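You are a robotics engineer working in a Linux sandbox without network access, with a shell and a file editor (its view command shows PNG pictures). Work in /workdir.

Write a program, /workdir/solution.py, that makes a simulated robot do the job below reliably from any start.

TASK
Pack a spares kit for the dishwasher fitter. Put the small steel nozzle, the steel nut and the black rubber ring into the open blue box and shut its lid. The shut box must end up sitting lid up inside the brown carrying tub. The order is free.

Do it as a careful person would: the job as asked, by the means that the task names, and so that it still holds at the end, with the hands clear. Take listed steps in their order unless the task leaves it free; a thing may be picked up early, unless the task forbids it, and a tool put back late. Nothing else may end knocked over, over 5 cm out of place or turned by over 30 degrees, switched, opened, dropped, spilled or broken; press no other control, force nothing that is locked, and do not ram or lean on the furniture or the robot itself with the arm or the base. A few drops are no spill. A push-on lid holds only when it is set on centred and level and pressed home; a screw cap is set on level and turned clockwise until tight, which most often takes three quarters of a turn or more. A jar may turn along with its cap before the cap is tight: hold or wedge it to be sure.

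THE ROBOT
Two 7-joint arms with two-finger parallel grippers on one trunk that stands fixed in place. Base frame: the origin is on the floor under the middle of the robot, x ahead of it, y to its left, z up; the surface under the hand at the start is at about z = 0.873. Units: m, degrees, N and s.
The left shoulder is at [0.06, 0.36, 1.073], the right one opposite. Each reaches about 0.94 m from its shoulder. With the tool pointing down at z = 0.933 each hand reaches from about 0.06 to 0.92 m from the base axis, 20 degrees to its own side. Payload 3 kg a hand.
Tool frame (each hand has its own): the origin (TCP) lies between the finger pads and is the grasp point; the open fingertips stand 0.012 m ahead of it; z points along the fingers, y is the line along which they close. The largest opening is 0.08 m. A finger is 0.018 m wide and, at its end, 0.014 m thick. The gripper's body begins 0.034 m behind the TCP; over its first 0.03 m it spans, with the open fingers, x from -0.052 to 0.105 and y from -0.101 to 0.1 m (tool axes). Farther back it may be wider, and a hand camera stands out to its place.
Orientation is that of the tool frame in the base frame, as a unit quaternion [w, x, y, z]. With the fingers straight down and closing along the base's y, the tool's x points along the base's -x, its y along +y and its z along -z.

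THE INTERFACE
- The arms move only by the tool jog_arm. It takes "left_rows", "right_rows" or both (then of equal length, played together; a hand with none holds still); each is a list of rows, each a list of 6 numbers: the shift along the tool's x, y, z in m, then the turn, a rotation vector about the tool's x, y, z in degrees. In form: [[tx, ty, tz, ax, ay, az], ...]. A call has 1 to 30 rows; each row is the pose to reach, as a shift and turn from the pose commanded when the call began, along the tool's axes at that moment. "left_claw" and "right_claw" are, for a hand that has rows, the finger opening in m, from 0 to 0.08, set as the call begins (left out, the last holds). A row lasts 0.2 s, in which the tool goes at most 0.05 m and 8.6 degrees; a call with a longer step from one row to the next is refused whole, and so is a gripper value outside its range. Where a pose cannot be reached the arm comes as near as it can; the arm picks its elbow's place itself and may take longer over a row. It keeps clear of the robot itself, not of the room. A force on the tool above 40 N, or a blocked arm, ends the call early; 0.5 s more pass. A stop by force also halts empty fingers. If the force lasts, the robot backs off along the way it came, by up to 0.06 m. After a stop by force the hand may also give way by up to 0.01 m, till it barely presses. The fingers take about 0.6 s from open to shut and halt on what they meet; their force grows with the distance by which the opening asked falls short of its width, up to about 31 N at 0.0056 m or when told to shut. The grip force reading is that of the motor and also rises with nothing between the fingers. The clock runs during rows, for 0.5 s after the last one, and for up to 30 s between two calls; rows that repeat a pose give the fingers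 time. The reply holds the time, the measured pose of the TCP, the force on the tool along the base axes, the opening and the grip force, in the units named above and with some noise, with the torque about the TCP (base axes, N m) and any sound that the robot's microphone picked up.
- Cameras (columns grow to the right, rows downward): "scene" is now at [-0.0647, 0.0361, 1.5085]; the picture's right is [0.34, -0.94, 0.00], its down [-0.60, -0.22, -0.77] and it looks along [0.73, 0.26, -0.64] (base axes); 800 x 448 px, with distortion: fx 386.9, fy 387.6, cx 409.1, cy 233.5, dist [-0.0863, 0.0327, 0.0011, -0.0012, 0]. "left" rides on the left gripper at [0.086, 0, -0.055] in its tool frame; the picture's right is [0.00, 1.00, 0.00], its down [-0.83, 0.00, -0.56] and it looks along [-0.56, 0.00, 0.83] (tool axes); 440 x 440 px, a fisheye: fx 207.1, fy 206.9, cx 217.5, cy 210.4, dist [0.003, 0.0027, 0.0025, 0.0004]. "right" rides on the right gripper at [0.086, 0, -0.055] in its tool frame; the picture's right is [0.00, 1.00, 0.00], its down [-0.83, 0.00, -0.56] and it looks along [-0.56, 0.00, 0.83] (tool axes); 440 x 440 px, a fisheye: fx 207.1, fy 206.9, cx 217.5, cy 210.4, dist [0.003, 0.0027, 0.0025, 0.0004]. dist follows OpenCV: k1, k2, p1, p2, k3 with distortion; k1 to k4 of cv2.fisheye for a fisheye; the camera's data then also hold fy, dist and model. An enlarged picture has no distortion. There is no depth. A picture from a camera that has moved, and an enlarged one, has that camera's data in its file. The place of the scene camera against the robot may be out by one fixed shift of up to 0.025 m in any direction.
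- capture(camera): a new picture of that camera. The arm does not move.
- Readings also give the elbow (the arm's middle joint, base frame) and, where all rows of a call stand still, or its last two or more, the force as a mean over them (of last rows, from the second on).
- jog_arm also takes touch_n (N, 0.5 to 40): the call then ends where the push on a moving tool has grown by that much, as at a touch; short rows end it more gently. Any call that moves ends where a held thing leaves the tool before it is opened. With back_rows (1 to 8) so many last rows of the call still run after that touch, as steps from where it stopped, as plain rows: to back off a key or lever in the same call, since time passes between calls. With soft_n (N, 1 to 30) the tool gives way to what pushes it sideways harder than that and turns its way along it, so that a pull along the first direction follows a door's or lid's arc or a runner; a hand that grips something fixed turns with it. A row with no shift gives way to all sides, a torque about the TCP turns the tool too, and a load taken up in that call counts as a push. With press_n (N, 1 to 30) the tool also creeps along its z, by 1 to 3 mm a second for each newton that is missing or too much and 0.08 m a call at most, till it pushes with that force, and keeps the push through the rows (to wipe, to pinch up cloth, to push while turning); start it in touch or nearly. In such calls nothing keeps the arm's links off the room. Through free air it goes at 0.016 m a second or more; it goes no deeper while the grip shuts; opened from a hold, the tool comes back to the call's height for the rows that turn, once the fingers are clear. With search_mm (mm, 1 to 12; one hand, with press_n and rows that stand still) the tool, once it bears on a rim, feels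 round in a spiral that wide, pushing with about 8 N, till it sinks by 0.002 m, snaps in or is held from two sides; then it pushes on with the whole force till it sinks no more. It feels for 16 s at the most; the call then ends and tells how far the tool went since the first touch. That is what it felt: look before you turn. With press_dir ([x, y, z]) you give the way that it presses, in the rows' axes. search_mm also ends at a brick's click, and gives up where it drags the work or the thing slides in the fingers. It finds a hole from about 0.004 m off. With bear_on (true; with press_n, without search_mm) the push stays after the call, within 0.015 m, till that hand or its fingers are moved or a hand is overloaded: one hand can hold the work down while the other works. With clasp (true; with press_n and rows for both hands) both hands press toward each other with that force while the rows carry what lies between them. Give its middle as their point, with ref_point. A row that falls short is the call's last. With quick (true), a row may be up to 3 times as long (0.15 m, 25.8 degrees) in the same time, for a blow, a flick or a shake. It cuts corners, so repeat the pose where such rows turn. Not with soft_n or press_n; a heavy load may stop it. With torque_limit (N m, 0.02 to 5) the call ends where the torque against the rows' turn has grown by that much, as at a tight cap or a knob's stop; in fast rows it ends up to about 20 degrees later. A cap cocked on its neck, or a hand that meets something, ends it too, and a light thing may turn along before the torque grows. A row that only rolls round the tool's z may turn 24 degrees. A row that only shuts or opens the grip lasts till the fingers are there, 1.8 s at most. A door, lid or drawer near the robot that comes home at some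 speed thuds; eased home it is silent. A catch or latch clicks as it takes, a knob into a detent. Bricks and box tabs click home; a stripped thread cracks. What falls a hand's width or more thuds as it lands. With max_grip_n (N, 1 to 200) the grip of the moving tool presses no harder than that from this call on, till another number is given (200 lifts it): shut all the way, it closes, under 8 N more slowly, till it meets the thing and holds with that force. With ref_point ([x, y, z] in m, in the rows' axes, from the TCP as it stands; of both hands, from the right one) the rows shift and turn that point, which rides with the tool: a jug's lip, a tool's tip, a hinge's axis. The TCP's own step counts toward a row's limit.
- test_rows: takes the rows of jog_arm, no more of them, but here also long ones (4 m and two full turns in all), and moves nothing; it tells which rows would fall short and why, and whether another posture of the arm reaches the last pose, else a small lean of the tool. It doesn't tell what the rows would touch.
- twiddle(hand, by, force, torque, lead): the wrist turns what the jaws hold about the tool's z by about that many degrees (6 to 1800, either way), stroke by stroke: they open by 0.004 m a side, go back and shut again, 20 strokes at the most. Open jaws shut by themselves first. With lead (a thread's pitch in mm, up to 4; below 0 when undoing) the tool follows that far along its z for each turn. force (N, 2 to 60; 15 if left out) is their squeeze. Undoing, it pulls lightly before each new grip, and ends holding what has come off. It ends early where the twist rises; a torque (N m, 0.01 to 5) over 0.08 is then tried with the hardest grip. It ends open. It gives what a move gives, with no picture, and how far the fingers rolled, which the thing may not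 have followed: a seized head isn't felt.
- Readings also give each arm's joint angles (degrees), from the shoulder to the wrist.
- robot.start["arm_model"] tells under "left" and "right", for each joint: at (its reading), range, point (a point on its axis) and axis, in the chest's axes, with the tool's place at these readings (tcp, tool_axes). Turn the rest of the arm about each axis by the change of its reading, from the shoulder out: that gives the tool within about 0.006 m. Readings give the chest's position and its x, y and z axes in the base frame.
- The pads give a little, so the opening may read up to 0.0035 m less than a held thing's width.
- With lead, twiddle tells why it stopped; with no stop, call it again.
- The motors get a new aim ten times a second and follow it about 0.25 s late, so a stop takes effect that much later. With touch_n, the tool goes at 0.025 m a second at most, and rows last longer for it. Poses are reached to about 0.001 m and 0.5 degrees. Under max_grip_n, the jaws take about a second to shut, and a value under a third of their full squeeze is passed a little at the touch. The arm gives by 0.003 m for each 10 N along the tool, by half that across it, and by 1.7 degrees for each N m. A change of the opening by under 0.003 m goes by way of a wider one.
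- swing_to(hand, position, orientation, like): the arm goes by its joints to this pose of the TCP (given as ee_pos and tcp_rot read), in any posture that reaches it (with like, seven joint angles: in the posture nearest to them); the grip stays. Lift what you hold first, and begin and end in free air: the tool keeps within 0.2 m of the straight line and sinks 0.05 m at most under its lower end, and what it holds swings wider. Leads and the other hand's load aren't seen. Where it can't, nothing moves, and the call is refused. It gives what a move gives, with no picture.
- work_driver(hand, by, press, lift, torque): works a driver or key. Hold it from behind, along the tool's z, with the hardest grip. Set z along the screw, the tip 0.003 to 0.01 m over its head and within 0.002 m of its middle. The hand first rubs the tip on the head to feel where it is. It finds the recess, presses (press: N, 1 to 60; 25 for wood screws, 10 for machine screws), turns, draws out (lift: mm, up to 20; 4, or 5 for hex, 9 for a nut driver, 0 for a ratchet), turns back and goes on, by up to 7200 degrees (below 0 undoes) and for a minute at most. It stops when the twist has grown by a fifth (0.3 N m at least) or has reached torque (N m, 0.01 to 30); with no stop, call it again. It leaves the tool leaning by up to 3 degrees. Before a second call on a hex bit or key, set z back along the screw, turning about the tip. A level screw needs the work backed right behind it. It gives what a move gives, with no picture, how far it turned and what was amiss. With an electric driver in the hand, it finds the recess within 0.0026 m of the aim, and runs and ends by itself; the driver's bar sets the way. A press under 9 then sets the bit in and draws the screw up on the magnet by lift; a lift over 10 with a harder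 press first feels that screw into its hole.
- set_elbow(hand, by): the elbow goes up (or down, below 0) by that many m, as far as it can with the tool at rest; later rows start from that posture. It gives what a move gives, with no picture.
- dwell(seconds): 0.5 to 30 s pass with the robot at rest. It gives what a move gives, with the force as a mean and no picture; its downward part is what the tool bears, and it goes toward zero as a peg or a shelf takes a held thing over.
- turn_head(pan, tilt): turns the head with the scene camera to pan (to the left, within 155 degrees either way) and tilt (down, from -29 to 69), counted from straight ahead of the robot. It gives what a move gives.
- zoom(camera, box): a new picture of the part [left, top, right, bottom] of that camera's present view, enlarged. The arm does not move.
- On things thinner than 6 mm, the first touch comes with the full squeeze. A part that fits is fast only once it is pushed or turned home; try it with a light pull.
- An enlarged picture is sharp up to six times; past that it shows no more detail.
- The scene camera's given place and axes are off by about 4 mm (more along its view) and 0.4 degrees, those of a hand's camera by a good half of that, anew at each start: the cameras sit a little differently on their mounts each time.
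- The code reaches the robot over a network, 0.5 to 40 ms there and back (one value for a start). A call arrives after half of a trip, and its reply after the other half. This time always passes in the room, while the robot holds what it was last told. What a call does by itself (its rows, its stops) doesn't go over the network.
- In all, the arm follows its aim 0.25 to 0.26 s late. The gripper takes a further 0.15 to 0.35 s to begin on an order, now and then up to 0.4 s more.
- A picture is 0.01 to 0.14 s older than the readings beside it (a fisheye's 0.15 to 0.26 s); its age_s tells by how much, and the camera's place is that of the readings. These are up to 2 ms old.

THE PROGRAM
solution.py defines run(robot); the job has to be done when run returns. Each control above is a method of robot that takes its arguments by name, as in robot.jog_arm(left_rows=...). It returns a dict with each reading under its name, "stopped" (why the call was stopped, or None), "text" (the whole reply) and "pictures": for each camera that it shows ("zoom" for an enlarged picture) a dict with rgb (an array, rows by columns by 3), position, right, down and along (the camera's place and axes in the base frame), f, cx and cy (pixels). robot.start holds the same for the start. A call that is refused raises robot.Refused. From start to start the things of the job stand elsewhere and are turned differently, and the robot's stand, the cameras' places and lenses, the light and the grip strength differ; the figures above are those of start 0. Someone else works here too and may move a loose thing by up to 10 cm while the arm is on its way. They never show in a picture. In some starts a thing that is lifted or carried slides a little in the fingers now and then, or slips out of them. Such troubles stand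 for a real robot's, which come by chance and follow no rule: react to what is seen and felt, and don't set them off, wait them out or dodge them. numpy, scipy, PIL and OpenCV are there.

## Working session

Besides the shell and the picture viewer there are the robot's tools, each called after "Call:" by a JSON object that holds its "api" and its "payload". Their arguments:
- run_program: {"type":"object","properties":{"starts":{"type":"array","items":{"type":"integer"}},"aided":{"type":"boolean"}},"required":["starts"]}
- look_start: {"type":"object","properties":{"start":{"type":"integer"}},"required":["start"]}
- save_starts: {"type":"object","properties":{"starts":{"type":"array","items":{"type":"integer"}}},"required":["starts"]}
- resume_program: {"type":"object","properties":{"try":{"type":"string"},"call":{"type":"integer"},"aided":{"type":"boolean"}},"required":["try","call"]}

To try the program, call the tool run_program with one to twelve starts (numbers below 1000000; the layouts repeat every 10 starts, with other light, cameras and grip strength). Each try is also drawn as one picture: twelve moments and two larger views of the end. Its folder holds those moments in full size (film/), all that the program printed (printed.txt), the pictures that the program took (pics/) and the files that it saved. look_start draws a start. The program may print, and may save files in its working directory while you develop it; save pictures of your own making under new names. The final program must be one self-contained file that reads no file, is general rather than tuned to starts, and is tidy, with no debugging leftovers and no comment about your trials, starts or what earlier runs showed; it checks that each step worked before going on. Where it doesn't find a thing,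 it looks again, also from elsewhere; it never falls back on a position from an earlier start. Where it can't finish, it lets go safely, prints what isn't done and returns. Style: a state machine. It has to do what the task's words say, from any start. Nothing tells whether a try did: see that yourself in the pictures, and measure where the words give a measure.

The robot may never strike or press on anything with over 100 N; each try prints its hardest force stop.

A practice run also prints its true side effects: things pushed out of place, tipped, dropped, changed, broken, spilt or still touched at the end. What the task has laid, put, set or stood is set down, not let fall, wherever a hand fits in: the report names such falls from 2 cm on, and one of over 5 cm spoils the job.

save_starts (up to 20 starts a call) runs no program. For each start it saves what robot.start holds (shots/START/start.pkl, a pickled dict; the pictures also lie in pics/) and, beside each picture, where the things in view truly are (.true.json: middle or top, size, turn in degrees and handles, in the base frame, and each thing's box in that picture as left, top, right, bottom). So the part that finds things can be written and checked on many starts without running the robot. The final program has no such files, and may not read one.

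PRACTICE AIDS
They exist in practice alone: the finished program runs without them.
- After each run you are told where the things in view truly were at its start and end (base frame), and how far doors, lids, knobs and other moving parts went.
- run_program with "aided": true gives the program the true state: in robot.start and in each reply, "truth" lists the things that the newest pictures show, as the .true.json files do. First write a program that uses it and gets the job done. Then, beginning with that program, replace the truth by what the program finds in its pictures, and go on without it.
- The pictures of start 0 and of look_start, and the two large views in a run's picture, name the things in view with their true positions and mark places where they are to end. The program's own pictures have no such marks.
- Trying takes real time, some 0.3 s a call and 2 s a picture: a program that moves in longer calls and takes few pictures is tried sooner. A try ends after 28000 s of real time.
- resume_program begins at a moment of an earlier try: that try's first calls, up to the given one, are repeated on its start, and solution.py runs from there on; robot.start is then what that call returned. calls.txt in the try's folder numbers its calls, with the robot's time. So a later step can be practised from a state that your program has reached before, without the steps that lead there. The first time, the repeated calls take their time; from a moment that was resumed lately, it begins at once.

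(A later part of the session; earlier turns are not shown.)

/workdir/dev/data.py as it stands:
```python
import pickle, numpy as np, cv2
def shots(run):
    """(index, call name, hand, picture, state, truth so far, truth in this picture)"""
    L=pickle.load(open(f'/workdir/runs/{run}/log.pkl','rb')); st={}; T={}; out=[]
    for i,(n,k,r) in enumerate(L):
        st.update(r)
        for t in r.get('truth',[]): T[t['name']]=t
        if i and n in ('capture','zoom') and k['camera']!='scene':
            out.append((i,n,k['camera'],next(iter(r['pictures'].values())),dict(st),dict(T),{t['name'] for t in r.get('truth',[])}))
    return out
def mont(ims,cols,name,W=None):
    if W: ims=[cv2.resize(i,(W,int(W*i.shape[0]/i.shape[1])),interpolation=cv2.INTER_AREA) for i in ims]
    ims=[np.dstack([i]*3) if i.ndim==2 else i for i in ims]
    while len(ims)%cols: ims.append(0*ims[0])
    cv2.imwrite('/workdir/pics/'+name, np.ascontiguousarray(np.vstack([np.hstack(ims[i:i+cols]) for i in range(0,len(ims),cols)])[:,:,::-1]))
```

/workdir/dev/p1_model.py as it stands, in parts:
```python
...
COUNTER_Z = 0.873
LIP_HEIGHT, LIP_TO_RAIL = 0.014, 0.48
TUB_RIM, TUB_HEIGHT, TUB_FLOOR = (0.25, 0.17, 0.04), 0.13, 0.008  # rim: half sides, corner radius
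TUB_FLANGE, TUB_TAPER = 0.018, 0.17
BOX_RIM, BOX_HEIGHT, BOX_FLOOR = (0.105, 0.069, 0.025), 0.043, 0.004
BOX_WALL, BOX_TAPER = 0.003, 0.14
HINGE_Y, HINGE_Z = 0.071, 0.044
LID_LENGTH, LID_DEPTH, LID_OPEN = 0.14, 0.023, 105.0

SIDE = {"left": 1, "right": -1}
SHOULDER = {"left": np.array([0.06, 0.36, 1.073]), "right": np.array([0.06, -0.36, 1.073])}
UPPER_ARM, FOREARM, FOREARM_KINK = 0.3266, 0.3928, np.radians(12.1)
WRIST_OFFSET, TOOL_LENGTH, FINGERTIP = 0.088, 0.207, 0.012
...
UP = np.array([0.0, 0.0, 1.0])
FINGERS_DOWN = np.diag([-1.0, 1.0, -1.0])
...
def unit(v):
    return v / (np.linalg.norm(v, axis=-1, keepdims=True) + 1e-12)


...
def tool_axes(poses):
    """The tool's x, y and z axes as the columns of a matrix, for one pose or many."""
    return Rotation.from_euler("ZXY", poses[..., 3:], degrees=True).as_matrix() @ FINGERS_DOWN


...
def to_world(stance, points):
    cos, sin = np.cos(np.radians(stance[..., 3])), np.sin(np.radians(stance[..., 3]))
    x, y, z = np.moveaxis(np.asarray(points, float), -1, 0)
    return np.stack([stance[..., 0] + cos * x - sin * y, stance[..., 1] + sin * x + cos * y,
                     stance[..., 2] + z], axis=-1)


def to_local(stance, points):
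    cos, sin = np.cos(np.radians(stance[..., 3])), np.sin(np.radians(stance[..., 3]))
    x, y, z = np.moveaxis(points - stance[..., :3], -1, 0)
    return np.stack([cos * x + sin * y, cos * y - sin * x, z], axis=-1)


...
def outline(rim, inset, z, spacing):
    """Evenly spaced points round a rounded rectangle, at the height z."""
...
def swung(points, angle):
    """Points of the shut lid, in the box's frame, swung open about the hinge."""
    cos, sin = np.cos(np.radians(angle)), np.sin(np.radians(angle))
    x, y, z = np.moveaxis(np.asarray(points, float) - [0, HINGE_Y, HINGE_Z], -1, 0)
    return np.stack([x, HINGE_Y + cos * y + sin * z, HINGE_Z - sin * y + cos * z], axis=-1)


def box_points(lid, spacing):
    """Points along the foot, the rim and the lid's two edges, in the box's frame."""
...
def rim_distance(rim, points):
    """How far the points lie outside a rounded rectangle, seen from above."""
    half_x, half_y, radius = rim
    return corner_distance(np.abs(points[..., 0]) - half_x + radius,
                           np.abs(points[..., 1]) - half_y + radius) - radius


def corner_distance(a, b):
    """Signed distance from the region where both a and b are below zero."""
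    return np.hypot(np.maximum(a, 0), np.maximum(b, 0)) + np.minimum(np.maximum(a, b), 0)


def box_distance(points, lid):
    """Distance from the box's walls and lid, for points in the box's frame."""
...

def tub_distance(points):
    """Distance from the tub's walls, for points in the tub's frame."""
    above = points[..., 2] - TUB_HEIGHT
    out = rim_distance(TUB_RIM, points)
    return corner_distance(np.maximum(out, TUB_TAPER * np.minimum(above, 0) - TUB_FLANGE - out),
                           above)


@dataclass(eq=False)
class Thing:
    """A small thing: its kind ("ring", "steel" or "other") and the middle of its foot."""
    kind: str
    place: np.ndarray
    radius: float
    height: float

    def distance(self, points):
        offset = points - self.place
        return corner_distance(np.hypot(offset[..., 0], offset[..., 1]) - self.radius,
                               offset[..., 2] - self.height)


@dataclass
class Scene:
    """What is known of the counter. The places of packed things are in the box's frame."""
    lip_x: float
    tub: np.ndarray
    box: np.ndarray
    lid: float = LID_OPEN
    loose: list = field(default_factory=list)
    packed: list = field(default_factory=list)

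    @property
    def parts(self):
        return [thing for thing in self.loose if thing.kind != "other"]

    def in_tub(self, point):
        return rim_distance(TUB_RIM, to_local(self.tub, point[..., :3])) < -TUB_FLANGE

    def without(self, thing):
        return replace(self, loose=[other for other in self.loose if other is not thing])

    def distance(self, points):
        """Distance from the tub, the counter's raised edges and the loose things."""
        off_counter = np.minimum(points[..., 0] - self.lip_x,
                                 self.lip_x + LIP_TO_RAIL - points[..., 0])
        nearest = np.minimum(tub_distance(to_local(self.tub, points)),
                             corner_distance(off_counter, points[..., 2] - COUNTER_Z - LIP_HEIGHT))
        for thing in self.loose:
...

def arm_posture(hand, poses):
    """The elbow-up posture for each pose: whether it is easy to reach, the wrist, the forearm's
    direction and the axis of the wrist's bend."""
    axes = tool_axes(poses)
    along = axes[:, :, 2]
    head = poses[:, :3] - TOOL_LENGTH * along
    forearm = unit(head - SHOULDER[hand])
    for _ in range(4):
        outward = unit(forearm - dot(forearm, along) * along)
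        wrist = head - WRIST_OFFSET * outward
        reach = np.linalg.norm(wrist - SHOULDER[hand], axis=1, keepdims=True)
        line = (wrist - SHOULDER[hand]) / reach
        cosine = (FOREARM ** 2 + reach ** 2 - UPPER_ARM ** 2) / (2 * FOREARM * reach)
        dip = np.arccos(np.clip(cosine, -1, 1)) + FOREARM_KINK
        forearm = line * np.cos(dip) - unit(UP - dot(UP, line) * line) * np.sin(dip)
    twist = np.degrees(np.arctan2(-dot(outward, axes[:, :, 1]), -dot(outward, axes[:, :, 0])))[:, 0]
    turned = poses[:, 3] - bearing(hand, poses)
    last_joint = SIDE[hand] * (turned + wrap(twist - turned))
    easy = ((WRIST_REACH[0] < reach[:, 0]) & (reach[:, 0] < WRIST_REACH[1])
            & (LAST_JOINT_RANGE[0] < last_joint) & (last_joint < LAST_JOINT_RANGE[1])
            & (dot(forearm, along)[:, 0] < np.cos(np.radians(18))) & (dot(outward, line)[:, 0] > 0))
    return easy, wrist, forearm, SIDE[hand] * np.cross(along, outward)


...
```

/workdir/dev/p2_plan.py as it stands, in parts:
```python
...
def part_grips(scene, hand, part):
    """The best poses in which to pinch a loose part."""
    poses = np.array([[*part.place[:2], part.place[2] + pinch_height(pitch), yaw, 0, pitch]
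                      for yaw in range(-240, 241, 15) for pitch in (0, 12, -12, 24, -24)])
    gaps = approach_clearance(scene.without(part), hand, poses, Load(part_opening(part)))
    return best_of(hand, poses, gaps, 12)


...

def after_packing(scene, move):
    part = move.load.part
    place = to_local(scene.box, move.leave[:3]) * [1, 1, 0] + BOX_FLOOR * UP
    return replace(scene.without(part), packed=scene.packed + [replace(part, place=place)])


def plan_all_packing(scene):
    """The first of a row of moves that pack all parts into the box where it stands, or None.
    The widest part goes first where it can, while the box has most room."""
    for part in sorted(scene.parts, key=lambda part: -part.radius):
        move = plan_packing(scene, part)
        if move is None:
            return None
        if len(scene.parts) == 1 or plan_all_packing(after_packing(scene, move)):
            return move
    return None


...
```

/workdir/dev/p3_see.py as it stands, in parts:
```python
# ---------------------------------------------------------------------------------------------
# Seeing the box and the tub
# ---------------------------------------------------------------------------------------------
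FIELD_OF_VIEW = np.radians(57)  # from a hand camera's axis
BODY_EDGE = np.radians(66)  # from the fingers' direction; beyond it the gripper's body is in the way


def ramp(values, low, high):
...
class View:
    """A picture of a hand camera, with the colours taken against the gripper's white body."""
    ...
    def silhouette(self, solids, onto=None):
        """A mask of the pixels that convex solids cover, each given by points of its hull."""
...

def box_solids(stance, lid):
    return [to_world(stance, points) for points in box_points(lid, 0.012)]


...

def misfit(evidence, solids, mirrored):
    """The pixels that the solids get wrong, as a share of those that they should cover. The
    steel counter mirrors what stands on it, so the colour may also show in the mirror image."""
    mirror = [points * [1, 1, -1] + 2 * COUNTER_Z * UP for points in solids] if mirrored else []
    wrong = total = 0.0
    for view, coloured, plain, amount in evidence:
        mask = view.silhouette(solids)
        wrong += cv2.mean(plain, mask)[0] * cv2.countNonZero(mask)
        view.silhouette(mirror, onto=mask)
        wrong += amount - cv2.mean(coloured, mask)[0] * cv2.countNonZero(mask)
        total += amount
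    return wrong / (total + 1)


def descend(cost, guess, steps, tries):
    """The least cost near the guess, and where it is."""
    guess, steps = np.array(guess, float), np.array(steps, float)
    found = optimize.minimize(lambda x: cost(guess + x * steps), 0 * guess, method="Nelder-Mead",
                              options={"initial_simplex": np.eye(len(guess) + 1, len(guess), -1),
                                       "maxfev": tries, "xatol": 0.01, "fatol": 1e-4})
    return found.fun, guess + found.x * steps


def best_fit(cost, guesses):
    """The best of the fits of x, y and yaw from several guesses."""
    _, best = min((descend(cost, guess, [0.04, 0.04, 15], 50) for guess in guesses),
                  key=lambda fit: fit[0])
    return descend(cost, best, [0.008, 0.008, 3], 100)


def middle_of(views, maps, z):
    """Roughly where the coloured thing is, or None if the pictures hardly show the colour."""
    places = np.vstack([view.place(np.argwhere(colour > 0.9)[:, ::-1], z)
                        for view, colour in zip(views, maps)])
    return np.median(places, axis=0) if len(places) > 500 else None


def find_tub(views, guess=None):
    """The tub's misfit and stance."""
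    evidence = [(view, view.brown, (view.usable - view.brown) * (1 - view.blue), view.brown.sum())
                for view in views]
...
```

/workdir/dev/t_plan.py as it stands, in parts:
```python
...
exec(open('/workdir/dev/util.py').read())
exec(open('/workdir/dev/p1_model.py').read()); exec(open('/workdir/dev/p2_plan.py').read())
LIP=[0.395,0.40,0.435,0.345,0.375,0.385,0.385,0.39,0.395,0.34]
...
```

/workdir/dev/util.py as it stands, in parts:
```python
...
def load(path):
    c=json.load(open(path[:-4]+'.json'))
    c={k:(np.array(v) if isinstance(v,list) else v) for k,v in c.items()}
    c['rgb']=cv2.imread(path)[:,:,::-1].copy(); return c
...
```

```bash
cd /workdir/dev; cp p1_model.py p1_model_aided.py; cp p2_plan.py p2_plan_aided.py; python - <<'E'
s=open('p1_model.py').read()
s=s.replace('LIP_HEIGHT, LIP_TO_RAIL = 0.014, 0.48','LIP_HEIGHT, LIP_WIDTH, LIP_TO_RAIL = 0.014, 0.036, 0.463  # the raised edges, front and back')
s=s.replace('''LID_LENGTH, LID_DEPTH, LID_OPEN = 0.14, 0.023, 105.0
''','''LID_LENGTH, LID_DEPTH, LID_OPEN = 0.14, 0.023, 105.0
PARTS = ("ring", "nut", "nozzle")
SIZES = {"ring": (0.026, 0.009), "nut": (0.015, 0.017), "nozzle": (0.012, 0.024),
         "foot": (0.022, 0.043)}  # radius and height; the levelling foot is not in the kit
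''')
a=s.index('@dataclass(eq=False)'); b=s.index('def arm_posture')
s=s[:a]+'''@dataclass(eq=False)
class Thing:
    """A small thing: its kind, the middle of its underside and its size."""
    kind: str
    place: np.ndarray
    radius: float
    height: float

    def distance(self, points):
        offset = points - self.place
        return corner_distance(np.hypot(offset[..., 0], offset[..., 1]) - self.radius,
                               offset[..., 2] - self.height)


@dataclass
class Scene:
    """What is known of the counter. The places of packed things are in the box's frame."""
    lip_x: float
    tub: np.ndarray
    box: np.ndarray
    lid: float = LID_OPEN
    loose: list = field(default_factory=list)
    packed: list = field(default_factory=list)

    @property
    def parts(self):
        """The parts that are still to be packed."""
        return [thing for thing in self.loose if thing.kind in PARTS]

    def lacks(self, kinds):
        """Those of the kinds whose place isn't known."""
        return set(kinds) - {thing.kind for thing in self.loose + self.packed}

    def without(self, kind):
        return replace(self, loose=[thing for thing in self.loose if thing.kind != kind],
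                       packed=[thing for thing in self.packed if thing.kind != kind])

    def with_loose(self, thing):
        rest = self.without(thing.kind)
        return replace(rest, loose=rest.loose + [thing])

    def with_packed(self, thing):
        rest = self.without(thing.kind)
        place = to_local(self.box, thing.place) * [1, 1, 0] + BOX_FLOOR * UP
        return replace(rest, packed=rest.packed + [replace(thing, place=place)])

    def in_tub(self, points):
        return inside_tub(self.tub, points)

    def in_box(self, points):
        return rim_distance(BOX_RIM, to_local(self.box, points[..., :3])) < -BOX_WALL

    def level(self, point):
        """The height of the surface under a point."""
        if self.in_box(point):
            return self.box[2] + BOX_FLOOR
        return COUNTER_Z + TUB_FLOOR * self.in_tub(point)

    def distance(self, points):
        """Distance from the tub, the counter's raised edges and the loose things."""
        off_counter = np.minimum(points[..., 0] - self.lip_x,
                                 self.lip_x + LIP_TO_RAIL - points[..., 0])
        nearest = np.minimum(tub_distance(to_local(self.tub, points)),
                             corner_distance(off_counter, points[..., 2] - COUNTER_Z - LIP_HEIGHT))
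        for thing in self.loose:
            nearest = np.minimum(nearest, thing.distance(points))
        return nearest

    def in_sight(self, eye, points, margin):
        """Whether the lines from the eye to the points pass the box and the tub by the margin."""
        rays = (eye - points) / (eye - points)[:, 2:]
        line = points + np.arange(0.01, 0.2, 1.4 * margin)[:, None, None] * rays
        gaps = np.minimum(tub_distance(to_local(self.tub, line)),
                          box_distance(to_local(self.box, line), self.lid))
        return gaps.min(axis=0) > margin


'''+s[b:]
s=s.replace('''def tub_distance(points):''','''def inside_tub(tub, points):
    """Whether the points lie over the tub's floor."""
    return rim_distance(TUB_RIM, to_local(tub, points[..., :3])) < -TUB_FLANGE - TUB_TAPER * TUB_HEIGHT


def tub_distance(points):''')
open('p1_model.py','w').write(s)
s=open('p2_plan.py').read()
s=s.replace('scene.without(part)','scene.without(part.kind)')
a=s.index('def after_packing'); b=s.index('def plan_all_packing')
s=s[:a]+s[b:]
s=s.replace('''        if len(scene.parts) == 1 or plan_all_packing(after_packing(scene, move)):
''','''        after = scene.with_packed(replace(part, place=move.leave[:3]))
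        if not after.parts or plan_all_packing(after):
''')
open('p2_plan.py','w').write(s)

s=open('p3_see.py').read()
a=s.index('def box_solids')
s=s[:a]+'''def misfit(evidence, solids, mirrored):
    """The pixels that the solids get wrong, as a share of those that they should cover. The
    steel counter mirrors what stands on it, so the colour may also show in the mirror image."""
    mirror = [points * [1, 1, -1] + 2 * COUNTER_Z * UP for points in solids] if mirrored else []
    wrong = total = 0.0
    for view, coloured, plain, amount in evidence:
        mask = view.silhouette(solids)
        wrong += cv2.mean(plain, mask)[0] * cv2.countNonZero(mask)
        view.silhouette(mirror, onto=mask)
        wrong += amount - cv2.mean(coloured, mask)[0] * cv2.countNonZero(mask)
        total += amount
    return wrong / (total + 1)


def descend(cost, guess, steps, tries):
    """The least cost near the guess, and where it is."""
    guess, steps = np.array(guess, float), np.array(steps, float)
    found = optimize.minimize(lambda x: cost(guess + x * steps), 0 * guess, method="Nelder-Mead",
                              options={"initial_simplex": np.eye(len(guess) + 1, len(guess), -1),
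                                       "maxfev": tries, "xatol": 0.01, "fatol": 1e-4})
    return found.fun, guess + found.x * steps


def fit_stance(evidence, shape, guesses, mirrored):
    """The least misfit of a shape near any of the guessed stances, and its stance there."""
    def stance(free):
        return np.insert(free, 2, guesses[0][2])

    def cost(free):
        return misfit(evidence, [to_world(stance(free), solid) for solid in shape], mirrored)

    rough = [descend(cost, np.delete(guess, 2), [0.04, 0.04, 15], 50) for guess in guesses]
    least, best = descend(cost, min(rough, key=lambda fit: fit[0])[1], [0.008, 0.008, 3], 100)
    return least, stance(best)


def middle_of(views, colours, z):
    """Roughly where the coloured thing is, or None if the pictures hardly show the colour."""
    places = np.vstack([view.place(np.argwhere(colour > 0.9)[:, ::-1], z)
                        for view, colour in zip(views, colours)])
    return np.median(places, axis=0) if len(places) > 500 else None


def find_tub(views, guess=None):
    """The tub's stance, near the guess or anywhere; None if the pictures don't show it."""
    middle = middle_of(views, [view.brown for view in views], COUNTER_Z + TUB_HEIGHT / 2)
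    if middle is None:
        return None
    evidence = [(view, view.brown, (view.usable - view.brown) * (1 - view.blue), view.brown.sum())
                for view in views]
    foot = outline(TUB_RIM, TUB_FLANGE + TUB_TAPER * TUB_HEIGHT, 0, 0.03)
    shape = [np.vstack([foot, outline(TUB_RIM, 0, TUB_HEIGHT, 0.02)])]
    anywhere = [[*middle[:2], COUNTER_Z, yaw] for yaw in range(0, 180, 45)]
    cost, stance = fit_stance(evidence, shape, anywhere if guess is None else [guess], True)
    DEBUG("tub", cost, stance)
    return stance if cost < WORST_MISFIT else None


def find_box(views, tub, guess=None, lids=(LID_OPEN, 0.0)):
    """The box's stance, near the guess or anywhere, and which of these angles its lid has;
    None if the pictures don't show it."""
    middle = middle_of(views, [view.blue for view in views], COUNTER_Z + BOX_HEIGHT)
    if middle is None:
        return None
    in_tub = inside_tub(tub, middle if guess is None else guess)
    mouth = [to_world(tub, outline(TUB_RIM, TUB_FLANGE, TUB_HEIGHT, 0.02))]
    evidence = []
    for view in views:
        hidden = view.brown * (1 - view.silhouette(mouth)) if in_tub else view.brown
        evidence.append((view, view.blue, (view.usable - view.blue) * (1 - hidden), view.blue.sum()))
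    anywhere = [[*middle[:2], COUNTER_Z + TUB_FLOOR * in_tub, yaw] for yaw in range(0, 360, 45)]
    for lid in lids:
        cost, stance = fit_stance(evidence, box_points(lid, 0.012),
                                  anywhere if guess is None else [guess], not in_tub)
        DEBUG("box", cost, stance, lid)
        if cost < WORST_MISFIT:
            return stance, lid
    return None


def find_lip(views):
    """The x of the inner edge of the counter's front lip. It is found together with the lip's
    bright front edge and the dark line of the rail at the back."""
    xs = np.arange(0.2, 1.1, 0.002)
    slopes = []
    for view in views:
        grid = np.meshgrid(xs, view.eye[1] + np.arange(-0.15, 0.15, 0.004),
                           [COUNTER_Z + LIP_HEIGHT], indexing="ij")
        pixels = view.pixels(np.concatenate(grid, axis=-1)).astype(np.float32)
        grey = cv2.remap(view.grey, pixels, None, cv2.INTER_LINEAR)
        bare = cv2.remap(view.usable - view.blue - view.brown, pixels, None, cv2.INTER_LINEAR) > 0.5
        slopes.append(np.ma.array(np.gradient(np.log(grey + 0.03), axis=0), mask=~bare))
    slope = np.clip(np.ma.median(np.ma.hstack(slopes), axis=1).filled(0), -0.2, 0.2)
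    edges = {-LIP_WIDTH: 1, 0: -1, LIP_TO_RAIL - 0.008: -1, LIP_TO_RAIL + 0.008: 1}
    return xs[np.argmax(sum(sign * np.interp(xs + at, xs, slope) for at, sign in edges.items()))]
'''
s=s.replace('# Seeing the box and the tub','# Seeing')
s=s.replace('''is in the way
''','''is in the way
WORST_MISFIT = 0.15
''',1)
open('p3_see.py','w').write(s)
E
cat > t_see0.py <<'E'
import sys,time
exec(open('/workdir/dev/p1_model.py').read()); exec(open('/workdir/dev/p2_plan.py').read()); exec(open('/workdir/dev/p3_see.py').read())
from data import *
cv2.setNumThreads(1)
LAST=[]
def DEBUG(*a): LAST.append(a)
def pose_of(st,hand):
    w,x,y,z=st[hand+'_tcp_rot']
    return np.r_[st[hand+'_ee_pos'],Rotation.from_matrix(Rotation.from_quat([x,y,z,w]).as_matrix()@FINGERS_DOWN).as_euler('ZXY',degrees=True)]
def view_of(x,white=None): return View(x[3],pose_of(x[4],x[2]),x[4][x[2]+'_grip_width'],white)
def stance_of(T,n): return np.array([*T[n]['centre'][:2],T[n]['foot_top_z'][0],T[n]['yaw']])
def err(a,b,per=360): return f"{(a[0]-b[0])*1000:3.0f} {(a[1]-b[1])*1000:3.0f} {(a[3]-b[3]+per/2)%per-per/2:4.1f}"
E
cat > t_f1.py <<'E'
exec(open('/workdir/dev/t_see0.py').read())
for s in range(int(sys.argv[1]),int(sys.argv[2])):
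    S=shots(f'017_start{s}'); caps=[x for x in S if x[1]=='capture']
    print(s,'lip',round(find_lip([view_of(caps[k]) for k in (0,1,2,4)]),3))
    for x in caps[6:]:
        T=x[5]; box=stance_of(T,'lunch box'); tub=stance_of(T,'clearing tub'); p=pose_of(x[4],x[2]); lid=T['lunch box lid']['now']
        if np.linalg.norm(p[:2]-box[:2])>0.14 and x is not caps[-1]: continue
        v=view_of(x); LAST.clear(); t=time.time()
        g=box+[0.006,-0.006,0,2]
        find_box([v],tub,g,(105,)); find_box([v],tub,g,(0,))
        if len(LAST)<2: print('   ',x[0],'no blue'); continue
        a,b=LAST if lid>50 else LAST[::-1]
        tt=''
        if inside_tub(tub,box):
            LAST.clear(); find_tub([v],tub+[0.006,-0.006,0,2]); tt=f'tub {LAST[0][1]:.2f} {err(LAST[0][2],tub,180)}' if LAST else 'no brown'
        print(f"   {x[0]:3d} z{p[2]:.2f} w{x[4][x[2]+'_grip_width']:.3f} bz{box[2]:.3f} lid{lid:4.0f} n{v.blue.sum()/1000:3.0f} {a[1]:.3f} {err(a[2],box)} other {b[1]:.2f} {tt}")
E
export OMP_NUM_THREADS=1 OPENBLAS_NUM_THREADS=1; time (python t_f1.py 20 23 >/tmp/a & python t_f1.py 23 26 >/tmp/b; wait); cat /tmp/a /tmp/b
```

```text
20 lip 0.39
    37 z0.96 w0.030 bz0.873 lid 105 n 46 0.025  -2   1 -0.6 other 0.17 
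    43 z0.96 w0.003 bz0.932 lid 105 n 52 0.012 -19  35  6.5 other 0.01 
    46 z0.97 w0.003 bz0.939 lid 105 n 51 0.011  -4  -1 -0.2 other 0.02 tub 0.01   6  -6  2.0
    53 z0.97 w0.030 bz0.878 lid 105 n 45 0.025  -3  -0 -0.2 other 0.17 tub 0.03   6  -6  2.0
    55 z1.10 w0.030 bz0.878 lid 105 n 33 0.028  -3  -1 -0.1 other 0.52 tub 0.03  -7   0 -0.1
    68 z1.10 w0.035 bz0.878 lid 105 n 34 0.046   0   9 -0.2 other 0.52 tub 0.09   1  13  1.3
    72 z1.15 w0.060 bz0.878 lid 105 n 26 0.037  -2   1  0.2 other 0.54 tub 0.06  -1   4  0.7
    90 z0.95 w0.028 bz0.878 lid 105 n 52 0.097  -1   1 -0.0 other 0.16 tub 0.11   6  -6  2.0
    96 z0.96 w0.036 bz0.878 lid 105 n 53 0.076  -2   1  0.1 other 0.14 tub 0.09   6  -6  2.0
    98 z1.10 w0.036 bz0.878 lid 105 n 36 0.053  -2   1  0.0 other 0.55 tub 0.04  -7  45 -0.2
   112 z0.95 w0.021 bz0.878 lid 105 n 70 0.074  -3  -2 -0.1 other 0.11 tub 0.24   6  -6  2.0
   119 z0.96 w0.030 bz0.878 lid 105 n 71 0.069  -2  -2 -0.1 other 0.12 tub 0.20   6  -6  2.0
   121 z1.10 w0.030 bz0.878 lid 105 n 38 0.048  -3  -2 -0.1 other 0.49 tub 0.06  -3  -1 -0.3
   128 z1.05 w0.000 bz0.878 lid  -0 n 32 0.060  -1   4 -0.0 other 0.41 tub 0.04  16  13  0.9
   130 z1.03 w0.000 bz0.878 lid  -0 n 28 0.031  -4   0  0.4 other 0.52 tub 0.02  -0  14  1.7
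   135 z1.25 w0.000 bz0.878 lid  -0 n  3 0.094  -1   1  0.7 other 0.54 tub 0.07   0  -0  0.5
21 lip 0.394
    36 z0.96 w0.030 bz0.873 lid 105 n 38 0.022   1   0 -0.5 other 0.19 
    42 z0.96 w0.003 bz0.932 lid 105 n 36 0.021  -7   6 -1.4 other 0.02 
    44 z0.96 w0.003 bz0.931 lid 105 n 38 0.019   2  -1  1.1 other 0.01 
    51 z0.96 w0.030 bz0.873 lid 105 n 37 0.019   2  -1 -0.8 other 0.17 
    53 z1.10 w0.030 bz0.873 lid 105 n 30 0.031   1  -2  0.0 other 0.49 
    83 z0.95 w0.038 bz0.873 lid 105 n 50 0.049   3  -1  0.0 other 0.08 
    90 z0.95 w0.058 bz0.873 lid 105 n 52 0.044   3  -1 -0.1 other 0.07 
    92 z1.10 w0.058 bz0.873 lid 105 n 32 0.027   2  -1  0.1 other 0.49 
   105 z0.95 w0.029 bz0.873 lid 105 n 38 0.096   2   1 -0.0 other 0.15 
   112 z0.95 w0.036 bz0.873 lid 105 n 39 0.077   2   1 -0.1 other 0.12 
   114 z1.10 w0.036 bz0.873 lid 105 n 27 0.047   3   0 -0.1 other 0.46 
   117 z0.95 w0.043 bz0.873 lid 105 n  8 0.027   7   4 -0.4 other 0.03 
   125 z0.95 w0.021 bz0.873 lid 105 n  6 0.311   4   2  1.5 other 0.32 
   127 z0.95 w0.021 bz0.873 lid 105 n 35 0.123   3   1  0.5 other 0.21 
   134 z0.95 w0.030 bz0.873 lid 105 n 35 0.106   4   1  0.3 other 0.18 
   136 z1.10 w0.030 bz0.873 lid 105 n 27 0.052   4   2  0.3 other 0.46 
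   140 z0.96 w0.030 bz0.873 lid 105 n 46 0.080  -4   3 -0.1 other 0.19 
   146 z0.96 w0.003 bz0.932 lid 105 n 50 0.132   7 -10 -4.1 other 0.12 
   149 z0.97 w0.003 bz0.941 lid 105 n 49 0.123  -1  19 -1.1 other 0.12 tub 0.11   6  -6  2.0
   156 z0.97 w0.030 bz0.878 lid 105 n 45 0.095  -2   5 -0.3 other 0.21 tub 0.07   6  -6  2.0
   158 z1.10 w0.030 bz0.878 lid 105 n 34 0.062  -2   4 -0.1 other 0.53 tub 0.05  14   3  0.9
   165 z1.05 w0.000 bz0.878 lid  -0 n 37 0.070  -4   1  0.4 other 0.54 tub 0.03  19  -2 -0.8
   167 z1.03 w0.000 bz0.878 lid  -0 n 30 0.044  -6   4 -2.1 other 0.33 tub 0.01  32  -8  0.2
   172 z1.25 w0.000 bz0.878 lid  -0 n  4 0.022   0  -6 -0.8 other 0.24 tub 0.05  -2  -3  0.3
22 lip 0.444
    45 z0.95 w0.035 bz0.873 lid 105 n 36 0.046   0  -1 -0.1 other 0.07 
    52 z0.95 w0.058 bz0.873 lid 105 n 37 0.040  -0  -1  0.9 other 0.06 
    54 z1.10 w0.058 bz0.873 lid 105 n 28 0.025   1  -2  0.5 other 0.44 
    67 z0.95 w0.029 bz0.873 lid 105 n 51 0.065   4  -7  1.2 other 0.13 
    74 z0.95 w0.036 bz0.873 lid 105 n 52 0.058  -1   6 -0.3 other 0.11 
    76 z1.10 w0.036 bz0.873 lid 105 n 35 0.047   1   1 -0.6 other 0.52 
    90 z0.95 w0.020 bz0.873 lid 105 n 42 0.097   3   1  0.4 other 0.19 
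    97 z0.95 w0.030 bz0.873 lid 105 n 42 0.089   3   1  0.4 other 0.18 
    99 z1.10 w0.030 bz0.873 lid 105 n 27 0.056   2   1 -0.3 other 0.48 
   102 z0.96 w0.030 bz0.873 lid 105 n 42 0.073   2  -3  0.5 other 0.21 
   108 z0.96 w0.003 bz0.931 lid 105 n 47 0.092  -1  -5 -2.9 other 0.09 
   110 z0.97 w0.003 bz0.941 lid 105 n 43 0.104   1   3 -0.5 other 0.11 tub 0.08   6  -6  2.0
   117 z0.97 w0.030 bz0.878 lid 105 n 40 0.093   2   2  0.2 other 0.25 tub 0.08   6  -6  2.0
   119 z1.10 w0.030 bz0.878 lid 105 n 31 0.057   1   3  0.8 other 0.56 tub 0.05  -9   6  0.7
   126 z1.05 w0.000 bz0.878 lid  -0 n 27 0.028   3  -4  0.4 other 0.51 tub 0.06  13  56 -0.3
   128 z1.03 w0.000 bz0.878 lid  -0 n 36 0.011   2   2  0.0 other 0.55 tub 0.03 -11  24  9.1
   133 z1.25 w0.000 bz0.878 lid  -0 n  2 0.078  37  12 -0.6 other 0.16 tub 0.17   4  -0  1.4
23 lip 0.338
    36 z0.96 w0.030 bz0.873 lid 105 n 44 0.017  -2   1  0.9 other 0.15 
    42 z0.96 w0.003 bz0.932 lid 105 n 50 0.007  -3   1  1.2 other 0.01 
    45 z0.97 w0.003 bz0.940 lid 105 n 49 0.011  -2   3  1.1 other 0.01 tub 0.01   6  -6  2.0
    52 z0.97 w0.030 bz0.878 lid 105 n 43 0.024  -1   1  0.3 other 0.19 tub 0.02   6  -6  2.0
    54 z1.10 w0.030 bz0.878 lid 105 n 33 0.027  -1   2  0.1 other 0.52 tub 0.02  -7   4  1.2
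    67 z0.96 w0.035 bz0.878 lid 105 n 33 0.075  -2   3 -0.2 other 0.20 tub 0.03   6  -6  2.0
    74 z0.96 w0.058 bz0.878 lid 105 n 35 0.062  -3   3  0.3 other 0.17 tub 0.03   6  -6  2.0
    75 z0.96 w0.058 bz0.878 lid 105 n 35 0.062  -2   3  0.7 other 0.17 tub 0.03   6  -6  2.0
    79 z1.06 w0.060 bz0.878 lid 105 n 30 0.031  -3  -0  0.4 other 0.34 tub 0.04   3  18 -0.7
    98 z0.96 w0.029 bz0.878 lid 105 n 75 0.051   3   3  0.2 other 0.08 tub 0.18   6  -6  2.0
   105 z0.95 w0.036 bz0.878 lid 105 n 76 0.046   1   3  0.1 other 0.08 tub 0.16   6  -6  2.0
   107 z1.10 w0.036 bz0.878 lid 105 n 38 0.037   1   4 -0.2 other 0.39 tub 0.04  -1   3  0.0
   121 z0.96 w0.020 bz0.878 lid 105 n 58 0.083  -0  -1 -0.0 other 0.16 tub 0.12   6  -6  2.0
   128 z0.96 w0.030 bz0.878 lid 105 n 57 0.075  -1  -1  0.3 other 0.15 tub 0.10   6  -6  2.0
   130 z1.10 w0.030 bz0.878 lid 105 n 32 0.052  -1  -1 -0.1 other 0.47 tub 0.06   7  26 -0.2
   138 z1.05 w0.000 bz0.878 lid  -0 n 29 0.034   1   1 -0.1 other 1.14 tub 0.07  32  26 -0.2
   140 z1.03 w0.000 bz0.878 lid  -0 n 40 0.029  -1   4 -0.2 other 0.38 tub 0.02  -7   9  5.5
   145 z1.25 w0.000 bz0.878 lid  -0 n  5 0.068  -1  -1 -0.1 other 0.28 tub 0.06   2   0 -0.5
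24 lip 0.388
    36 z0.96 w0.030 bz0.873 lid 105 n 46 0.025   1  -2  0.3 other 0.15 
    42 z0.96 w0.003 bz0.932 lid 105 n 52 0.017   1 -10 -3.7 other 0.02 
    44 z0.97 w0.003 bz0.939 lid 105 n 51 0.012  -5  -0  1.8 other 0.01 tub 0.01   6  -6  2.0
    51 z0.97 w0.030 bz0.878 lid 105 n 45 0.024  -3  -2 -0.1 other 0.18 tub 0.02   6  -6  2.0
    53 z1.10 w0.030 bz0.878 lid 105 n 33 0.029  -2  -3 -0.3 other 0.53 tub 0.02  -6  -4  0.6
    66 z0.96 w0.034 bz0.878 lid 105 n 51 0.057   1  -2  0.1 other 0.13 tub 0.05   6  -6  2.0
    73 z0.96 w0.058 bz0.878 lid 105 n 52 0.054   0  -2 -0.1 other 0.12 tub 0.05   6  -6  2.0
    74 z0.96 w0.058 bz0.878 lid 105 n 52 0.053   0  -2 -0.0 other 0.12 tub 0.05   6  -6  2.0
    78 z1.11 w0.060 bz0.878 lid 105 n 31 0.031   0  -5  0.3 other 0.50 tub 0.05   2 -23 -0.2
    95 z0.96 w0.020 bz0.878 lid 105 n 45 0.092   2   3 -0.1 other 0.18 tub 0.08  10  -4  5.1
   102 z0.96 w0.030 bz0.878 lid 105 n 46 0.070   1   3  0.1 other 0.16 tub 0.07 -29  25  7.0
   104 z1.10 w0.030 bz0.878 lid 105 n 35 0.046   3  -0  0.2 other 0.50 tub 0.06  18 -94  4.6
   118 z0.96 w0.028 bz0.878 lid 105 n 60 0.085  -0  -3 -0.0 other 0.16 tub 0.12   6  -6  2.0
   125 z0.96 w0.036 bz0.878 lid 105 n 60 0.079   0  -2 -0.1 other 0.15 tub 0.11   6  -6  2.0
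   127 z1.10 w0.036 bz0.878 lid 105 n 33 0.062   2  -3  0.0 other 0.49 tub 0.07   2  13  0.5
   135 z1.05 w0.000 bz0.878 lid  -0 n 28 0.023   2  -0 -0.6 other 0.44 tub 0.07  24  41 -1.8
   137 z1.03 w0.000 bz0.878 lid  -0 n 44 0.017   0   3 -0.1 other 0.32 tub 0.03 -16  23 -1.9
   142 z1.25 w0.000 bz0.878 lid  -0 n  4 0.077   7   2 -2.3 other 0.21 tub 0.08  -4   2  1.2
25 lip 0.392
    36 z0.96 w0.030 bz0.873 lid 105 n 35 0.041  -0  -2 -1.5 other 0.19 
    42 z0.96 w0.003 bz0.929 lid 105 n 36 0.038  -2 -11 10.8 other 0.04 
    45 z0.96 w0.003 bz0.929 lid 105 n 43 0.013  -2   2  0.8 other 0.02 
    52 z0.96 w0.030 bz0.873 lid 105 n 36 0.016  -2   2 -0.8 other 0.16 
    54 z1.10 w0.030 bz0.873 lid 105 n 28 0.022  -2   1 -0.5 other 0.46 
    66 z0.96 w0.037 bz0.873 lid 105 n 34 0.055  -4  -0 -0.2 other 0.10 
    73 z0.95 w0.058 bz0.873 lid 105 n 37 0.043  -4  -0  0.0 other 0.07 
    75 z1.10 w0.058 bz0.873 lid 105 n 28 0.032  -2   0 -0.0 other 0.46 
    88 z0.95 w0.029 bz0.873 lid 105 n 50 0.068  -3  -1 -0.3 other 0.15 
    95 z0.95 w0.036 bz0.873 lid 105 n 51 0.061  -4  -3  0.1 other 0.13 
    97 z1.10 w0.036 bz0.873 lid 105 n 35 0.051  -3  -1 -0.2 other 0.54 
   110 z0.95 w0.013 bz0.873 lid 105 n 45 0.092  -4   0 -0.4 other 0.20 
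   116 z0.95 w0.030 bz0.873 lid 105 n 44 0.090  -3   0 -0.4 other 0.20 
   118 z1.09 w0.030 bz0.873 lid 105 n 28 0.058  -3   1 -0.3 other 0.50 
   122 z0.96 w0.031 bz0.873 lid 105 n 40 0.079   4   2 -0.4 other 0.21 
   128 z0.96 w0.003 bz0.934 lid 105 n 47 0.091   5   4 -0.0 other 0.09 
   130 z0.97 w0.003 bz0.942 lid 105 n 43 0.105  -2   5  0.1 other 0.11 tub 0.09   6  -6  2.0
   137 z0.97 w0.030 bz0.878 lid 105 n 40 0.086  -0   4 -0.1 other 0.24 tub 0.07   6  -6  2.0
   139 z1.10 w0.030 bz0.878 lid 105 n 32 0.053   0   5  0.2 other 0.56 tub 0.04  -5   7  0.5
   146 z1.05 w0.000 bz0.878 lid  -0 n 28 0.023   4   1 -0.0 other 1.10 tub 0.06  36  34 -0.4
   148 z1.03 w0.000 bz0.878 lid  -0 n 40 0.023   0   5  0.3 other 0.39 tub 0.02   0  28  1.9
   153 z1.25 w0.000 bz0.878 lid  -0 n  4 0.062  -5   4  0.5 other 0.26 tub 0.11   7   4  0.7
real	1m33.642s
user	3m2.556s
sys	0m2.190s
```

```bash
cd /workdir/dev; cat > t_l.py <<'E'
exec(open('/workdir/dev/t_see0.py').read())
for s in range(20,30):
    L=pickle.load(open(f'/workdir/runs/017_start{s}/log.pkl','rb')); T={}; off=[]; heard=[]; st={}
    for i,(n,k,r) in enumerate(L):
        st.update(r)
        for t in r.get('truth',[]): T[t['name']]=t
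        if r.get('heard'): heard.append((i,r['heard']))
        if n=='jog_arm':
            h='left' if 'left_rows' in k else 'right'; p=pose_of(st,h); w=arm_posture(h,p[None])[1][0]
            nrm=unit(np.cross(UP,w-SHOULDER[h])); off.append((abs((st[h+'_elbow']-SHOULDER[h])@nrm),i))
            if k.get('touch_n')==8: press=(r[h+'_ee_pos'][2],r[h+'_contact_force'][2],round(p[5]))
    print(s,'elbow off',[(round(a,3),i) for a,i in sorted(off)[::-1][:3]],'med',round(np.median([a for a,_ in off]),3),heard,len(L),press)
print(T['lunch box'],T['lunch box lid'],T['clearing tub'])
print(L[0][2].keys()); print([ (k,v) for k,v in L[0][2]['pictures']['left'].items() if k!='rgb'])
for s in range(0,20,3):
    r=pickle.load(open(f'/workdir/shots/{s}/start.pkl','rb'))
    print(s,r['left_ee_pos'],r['right_ee_pos'],[((np.array(r['pictures'][h]['position'])-r[h+'_ee_pos'])@tool_axes(pose_of(r,h))).round(3) for h in SIDE],[(np.array(r['pictures'][h]['along'])@tool_axes(pose_of(r,h))).round(2) for h in ['left']])
E
python t_l.py
```

```text
20 elbow off [(np.float64(0.064), 10), (np.float64(0.055), 1), (np.float64(0.045), 85)] med 0.011 [(127, 'click')] 136 (0.9648, -0.1, 0)
21 elbow off [(np.float64(0.13), 138), (np.float64(0.067), 61), (np.float64(0.067), 77)] med 0.033 [(164, 'click')] 173 (0.9647, -0.2, 0)
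22 elbow off [(np.float64(0.112), 78), (np.float64(0.071), 1), (np.float64(0.06), 10)] med 0.014 [(125, 'click')] 134 (0.9646, -0.1, 0)
23 elbow off [(np.float64(0.146), 85), (np.float64(0.087), 10), (np.float64(0.058), 1)] med 0.015 [(137, 'click')] 146 (0.965, 0.1, 0)
24 elbow off [(np.float64(0.16), 141), (np.float64(0.112), 10), (np.float64(0.094), 130)] med 0.012 [(134, 'click')] 143 (0.9647, -0.1, 0)
25 elbow off [(np.float64(0.131), 120), (np.float64(0.076), 10), (np.float64(0.052), 152)] med 0.01 [(145, 'click')] 154 (0.9648, -0.5, 0)
26 elbow off [(np.float64(0.121), 114), (np.float64(0.111), 10), (np.float64(0.057), 1)] med 0.017 [(142, 'click')] 151 (0.9647, 0.4, 0)
27 elbow off [(np.float64(0.08), 10), (np.float64(0.064), 129), (np.float64(0.045), 1)] med 0.007 [(127, 'click')] 137 (0.9647, 0.8, 0)
28 elbow off [(np.float64(0.219), 152), (np.float64(0.155), 140), (np.float64(0.127), 10)] med 0.023 [(145, 'click')] 154 (0.9648, -0.1, 0)
29 elbow off [(np.float64(0.225), 122), (np.float64(0.102), 10), (np.float64(0.092), 134)] med 0.019 [(127, 'click')] 136 (0.9648, 0.2, 0)
{'name': 'lunch box', 'centre': [0.536, 0.314, 0.899], 'size': [0.21, 0.138, 0.043], 'yaw': -89.0, 'tilt': 0, 'foot_top_z': [0.878, 0.921]} {'name': 'lunch box lid', 'centre': [0.533, 0.314, 0.945], 'handles': [[0.464, 0.312, 0.928]], 'moves': 'turns', 'axis': [-0.02, 1.0, 0.0], 'pivot': [0.607, 0.315, 0.922], 'now': -0.0, 'shut_open': [0.0, 105.0]} {'name': 'clearing tub', 'centre': [0.537, 0.293, 0.938], 'size': [0.5, 0.34, 0.13], 'yaw': -89.0, 'tilt': 0, 'foot_top_z': [0.873, 1.003]}
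dict_keys(['stopped', 'text', 't', 'left_ee_pos', 'left_tcp_rot', 'left_contact_force', 'left_torque', 'left_grip_width', 'left_finger_force', 'left_joint angles', 'left_elbow', 'right_ee_pos', 'right_tcp_rot', 'right_contact_force', 'right_torque', 'right_grip_width', 'right_finger_force', 'right_joint angles', 'right_elbow', 'chest position', 'chest axes', 'head pan, tilt', 'truth', 'pictures', 'arm_model'])
[('position', array([0.4197, 0.1106, 1.361 ])), ('right', array([5.e-04, 1.e+00, 9.e-04])), ('down', array([ 0.8266, -0.0009,  0.5628])), ('along', array([ 5.628e-01,  5.000e-04, -8.266e-01])), ('f', 207.1), ('cx', 217.5), ('cy', 210.4), ('fy', 206.9), ('dist', array([0.003 , 0.0027, 0.0025, 0.0004])), ('model', 'fisheye'), ('age_s', 0.191)]
0 [0.5422, 0.1808, 1.2965] [0.6016, -0.246, 1.2972] [array([ 0.085, -0.   , -0.055]), array([ 0.086,  0.001, -0.055])] [array([-0.56, -0.  ,  0.83])]
3 [0.4701, 0.2081, 1.3188] [0.4828, -0.1901, 1.2679] [array([ 0.087, -0.   , -0.054]), array([ 0.085, -0.001, -0.055])] [array([-0.56,  0.  ,  0.83])]
6 [0.574, 0.0826, 1.2697] [0.4235, -0.3534, 1.2961] [array([ 0.086,  0.001, -0.054]), array([ 0.086, -0.001, -0.055])] [array([-0.56, -0.  ,  0.83])]
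9 [0.48, 0.0704, 1.2997] [0.438, -0.3277, 1.3012] [array([ 0.085, -0.   , -0.055]), array([ 0.086,  0.001, -0.055])] [array([-0.56,  0.  ,  0.83])]
12 [0.5743, 0.2586, 1.2677] [0.5158, -0.2025, 1.2759] [array([ 0.086,  0.001, -0.054]), array([ 0.085, -0.001, -0.055])] [array([-0.56,  0.  ,  0.83])]
15 [0.4677, 0.1286, 1.2908] [0.5446, -0.3712, 1.2523] [array([ 0.086, -0.001, -0.054]), array([ 0.085,  0.001, -0.055])] [array([-0.56, -0.  ,  0.83])]
18 [0.6089, 0.1127, 1.2319] [0.5499, -0.4191, 1.3133] [array([ 0.086,  0.001, -0.054]), array([ 0.086, -0.001, -0.055])] [array([-0.56,  0.  ,  0.83])]
```

```bash
cd /workdir/dev; for p in "21 138" "22 78" "23 85" "24 130" "25 120" "26 114" "28 140" "28 152" "29 122" "29 134"; do set -- $p; grep -B1 -A1 "^$2 " ../runs/017_start$1/trace.txt | grep -v moved| sed 's/F \[[^]]*\]//' | cut -c1-112; echo; done
cat > t_l2.py <<'E'
exec(open('/workdir/dev/t_see0.py').read())
E=[]
for s in range(20,30,2):
    caps=[x for x in shots(f'017_start{s}') if x[1]=='capture']
    for x in caps[1:5]+caps[-3:-1]:
        T=x[5]; v=view_of(x); 
        if 'lunch box' not in T: continue
        b=stance_of(T,'lunch box'); E.append(([(v,v.blue,(v.usable-v.blue)*(1-v.brown*(b[2]<0.875)),v.blue.sum())],b,T['lunch box lid']['now']))
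for depth,inset in [(0.023,0.004),(0.027,0.004),(0.031,0.004),(0.031,0.008),(0.031,0.012),(0.031,0.018)]:
    r=[]
    for ev,b,lid in E:
        body=box_points(lid,0.012)[0]; cover=swung(np.vstack([outline(BOX_RIM,0,HINGE_Z,0.012),outline(BOX_RIM,inset,HINGE_Z+depth,0.012)]),lid)
        r.append((lid>50,fit_stance(ev,[body,cover],[b],b[2]<0.875)[0]))
    r=np.array(r); print(depth,inset,r[r[:,0]==1,1].mean().round(4),r[r[:,0]==0,1].mean().round(4))
E
python t_l2.py
```

```text
== box left [  0.608  -0.069   0.903 -30.      8.5     0.   ] [  0.568   0.345   0.911 -91.      8.5     0.   ]
138 176.2 right [0.3679, -0.4591, 1.2518]  w 0.0298 0.1 q [19, -46, -23, 129, -17, 95, 2]  {'left_mean force': '
139 181.9 left [0.6029, -0.0769, 0.962]  w 0.0304 0.1 q [26, 34, 18, 87, -21, 64, 22]  {'left_mean force': '[0.1

== part steel left [  0.47    0.05    0.886 -15.      0.      0.   ] [ 0.707  0.025  0.89  -2.     0.     0.   ]
78 89.5 right [0.3682, -0.4578, 1.2507]  w 0.0356 0.1 q [14, -45, -20, 129, -14, 94, -1]  {'left_mean force': '[
79 94.7 left [0.4694, 0.0499, 0.9463]  w 0.0421 0.1 q [16, 5, 21, 133, -2, 43, 24]  {'left_mean force': '[0.27, 

== part steel left [  0.453  -0.111   0.886 -60.      0.      0.   ] [  0.585   0.259   0.896 -57.      0.      
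85 109.4 right [0.3683, -0.4605, 1.2502]  w 0.0596 0.1 q [23, -48, -25, 129, -18, 96, 4]  {'left_mean force': '[
86 115.3 left [0.4508, -0.1101, 0.9462]  w 0.048 0.1 q [35, 20, 16, 112, -7, 49, -5]  {'left_mean force': '[0.08

129 181.7 right [0.3694, -0.4616, 1.2516]  w 0.0362 0.2 q [8, -43, -16, 129, -11, 93, -5]  {'left_mean force': '
130 186.1 left [0.5412, 0.3746, 1.0787]  w 0.0 26.5 q [54, -21, -56, 131, -6, 61, -84]  {'left_mean force': '[-0
132 187.4 left [0.5422, 0.3683, 1.0492]  w 0.0 26.2 q [56, -18, -58, 133, -4, 57, -86]  {'left_mean force': '[0.

== box left [  0.538  -0.119   0.903 -90.      8.5     0.   ] [  0.568   0.255   0.911 -15.      8.5     0.   ]
120 156.9 right [0.372, -0.4576, 1.2502]  w 0.0299 0.0 q [20, -46, -23, 129, -16, 95, 2]  {'left_mean force': '[
121 162.7 left [0.5285, -0.1161, 0.961]  w 0.0308 0.1 q [34, 25, 14, 103, -16, 48, -33]  {'left_mean force': '[0

== part steel left [ 0.441 -0.189  0.886  0.     0.     0.   ] [ 0.686  0.16   0.896 61.     0.     0.   ]
114 145.3 right [0.3688, -0.4585, 1.2484]  w 0.06 0.1 q [16, -46, -21, 129, -15, 94, 0]  {'left_mean force': '[0
115 151.7 left [0.4419, -0.19, 0.9461]  w 0.048 0.2 q [38, 30, 20, 98, -12, 55, 62]  {'left_mean force': '[-0.04

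137 187.9 right [0.6775, 0.107, 1.0952]  w 0.0298 0.1 q [41, 43, -9, 53, 13, 79, 40]  {'left_mean force': '[-0.0
140 193.3 right [0.3673, -0.4619, 1.2536]  w 0.0298 0.1 q [25, -48, -26, 128, -20, 97, 5]  {'left_mean force': '
141 198.1 left [0.7101, 0.3511, 1.0775]  w 0.0 19.1 q [36, 26, -47, 91, 31, 77, -115]  {'left_mean force': '[0.2

151 217.2 left [0.6805, 0.1549, 1.0237]  w 0.0 18.8 q [62, 30, -52, 96, 26, 66, -36]  {'left_mean force': '[0.11
152 221.7 left [0.3681, 0.4552, 1.252]  w 0.0 18.8 q [44, -57, -34, 127, -28, 102, 17]  {'left_mean force': '[-0

119 157.5 right [0.5425, 0.2026, 1.0991]  w 0.0297 0.0 q [63, 34, -23, 70, 19, 73, 39]  {'left_mean force': '[-0
122 162.6 right [0.3665, -0.4608, 1.2454]  w 0.0297 0.1 q [44, -58, -34, 128, -29, 103, 18]  {'left_mean force':
123 166.1 left [0.6915, 0.3163, 1.0783]  w 0.0001 26.3 q [18, 15, -16, 98, 4, 67, 2]  {'left_mean force': '[0.36

133 184.3 left [0.5056, 0.3145, 1.0268]  w 0.0001 25.6 q [23, -15, -17, 141, -5, 53, -19]  {'left_mean force': '
134 187.8 left [0.3723, 0.4579, 1.2516]  w 0.0001 25.6 q [9, -43, -17, 129, -11, 93, -4]  {'left_mean force': '[

0.023 0.004 0.0286 0.0255
0.027 0.004 0.0306 0.0329
0.031 0.004 0.0417 0.0612
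0.031 0.008 0.0353 0.0364
0.031 0.012 0.0329 0.0547
0.031 0.018 0.0342 0.0892
```

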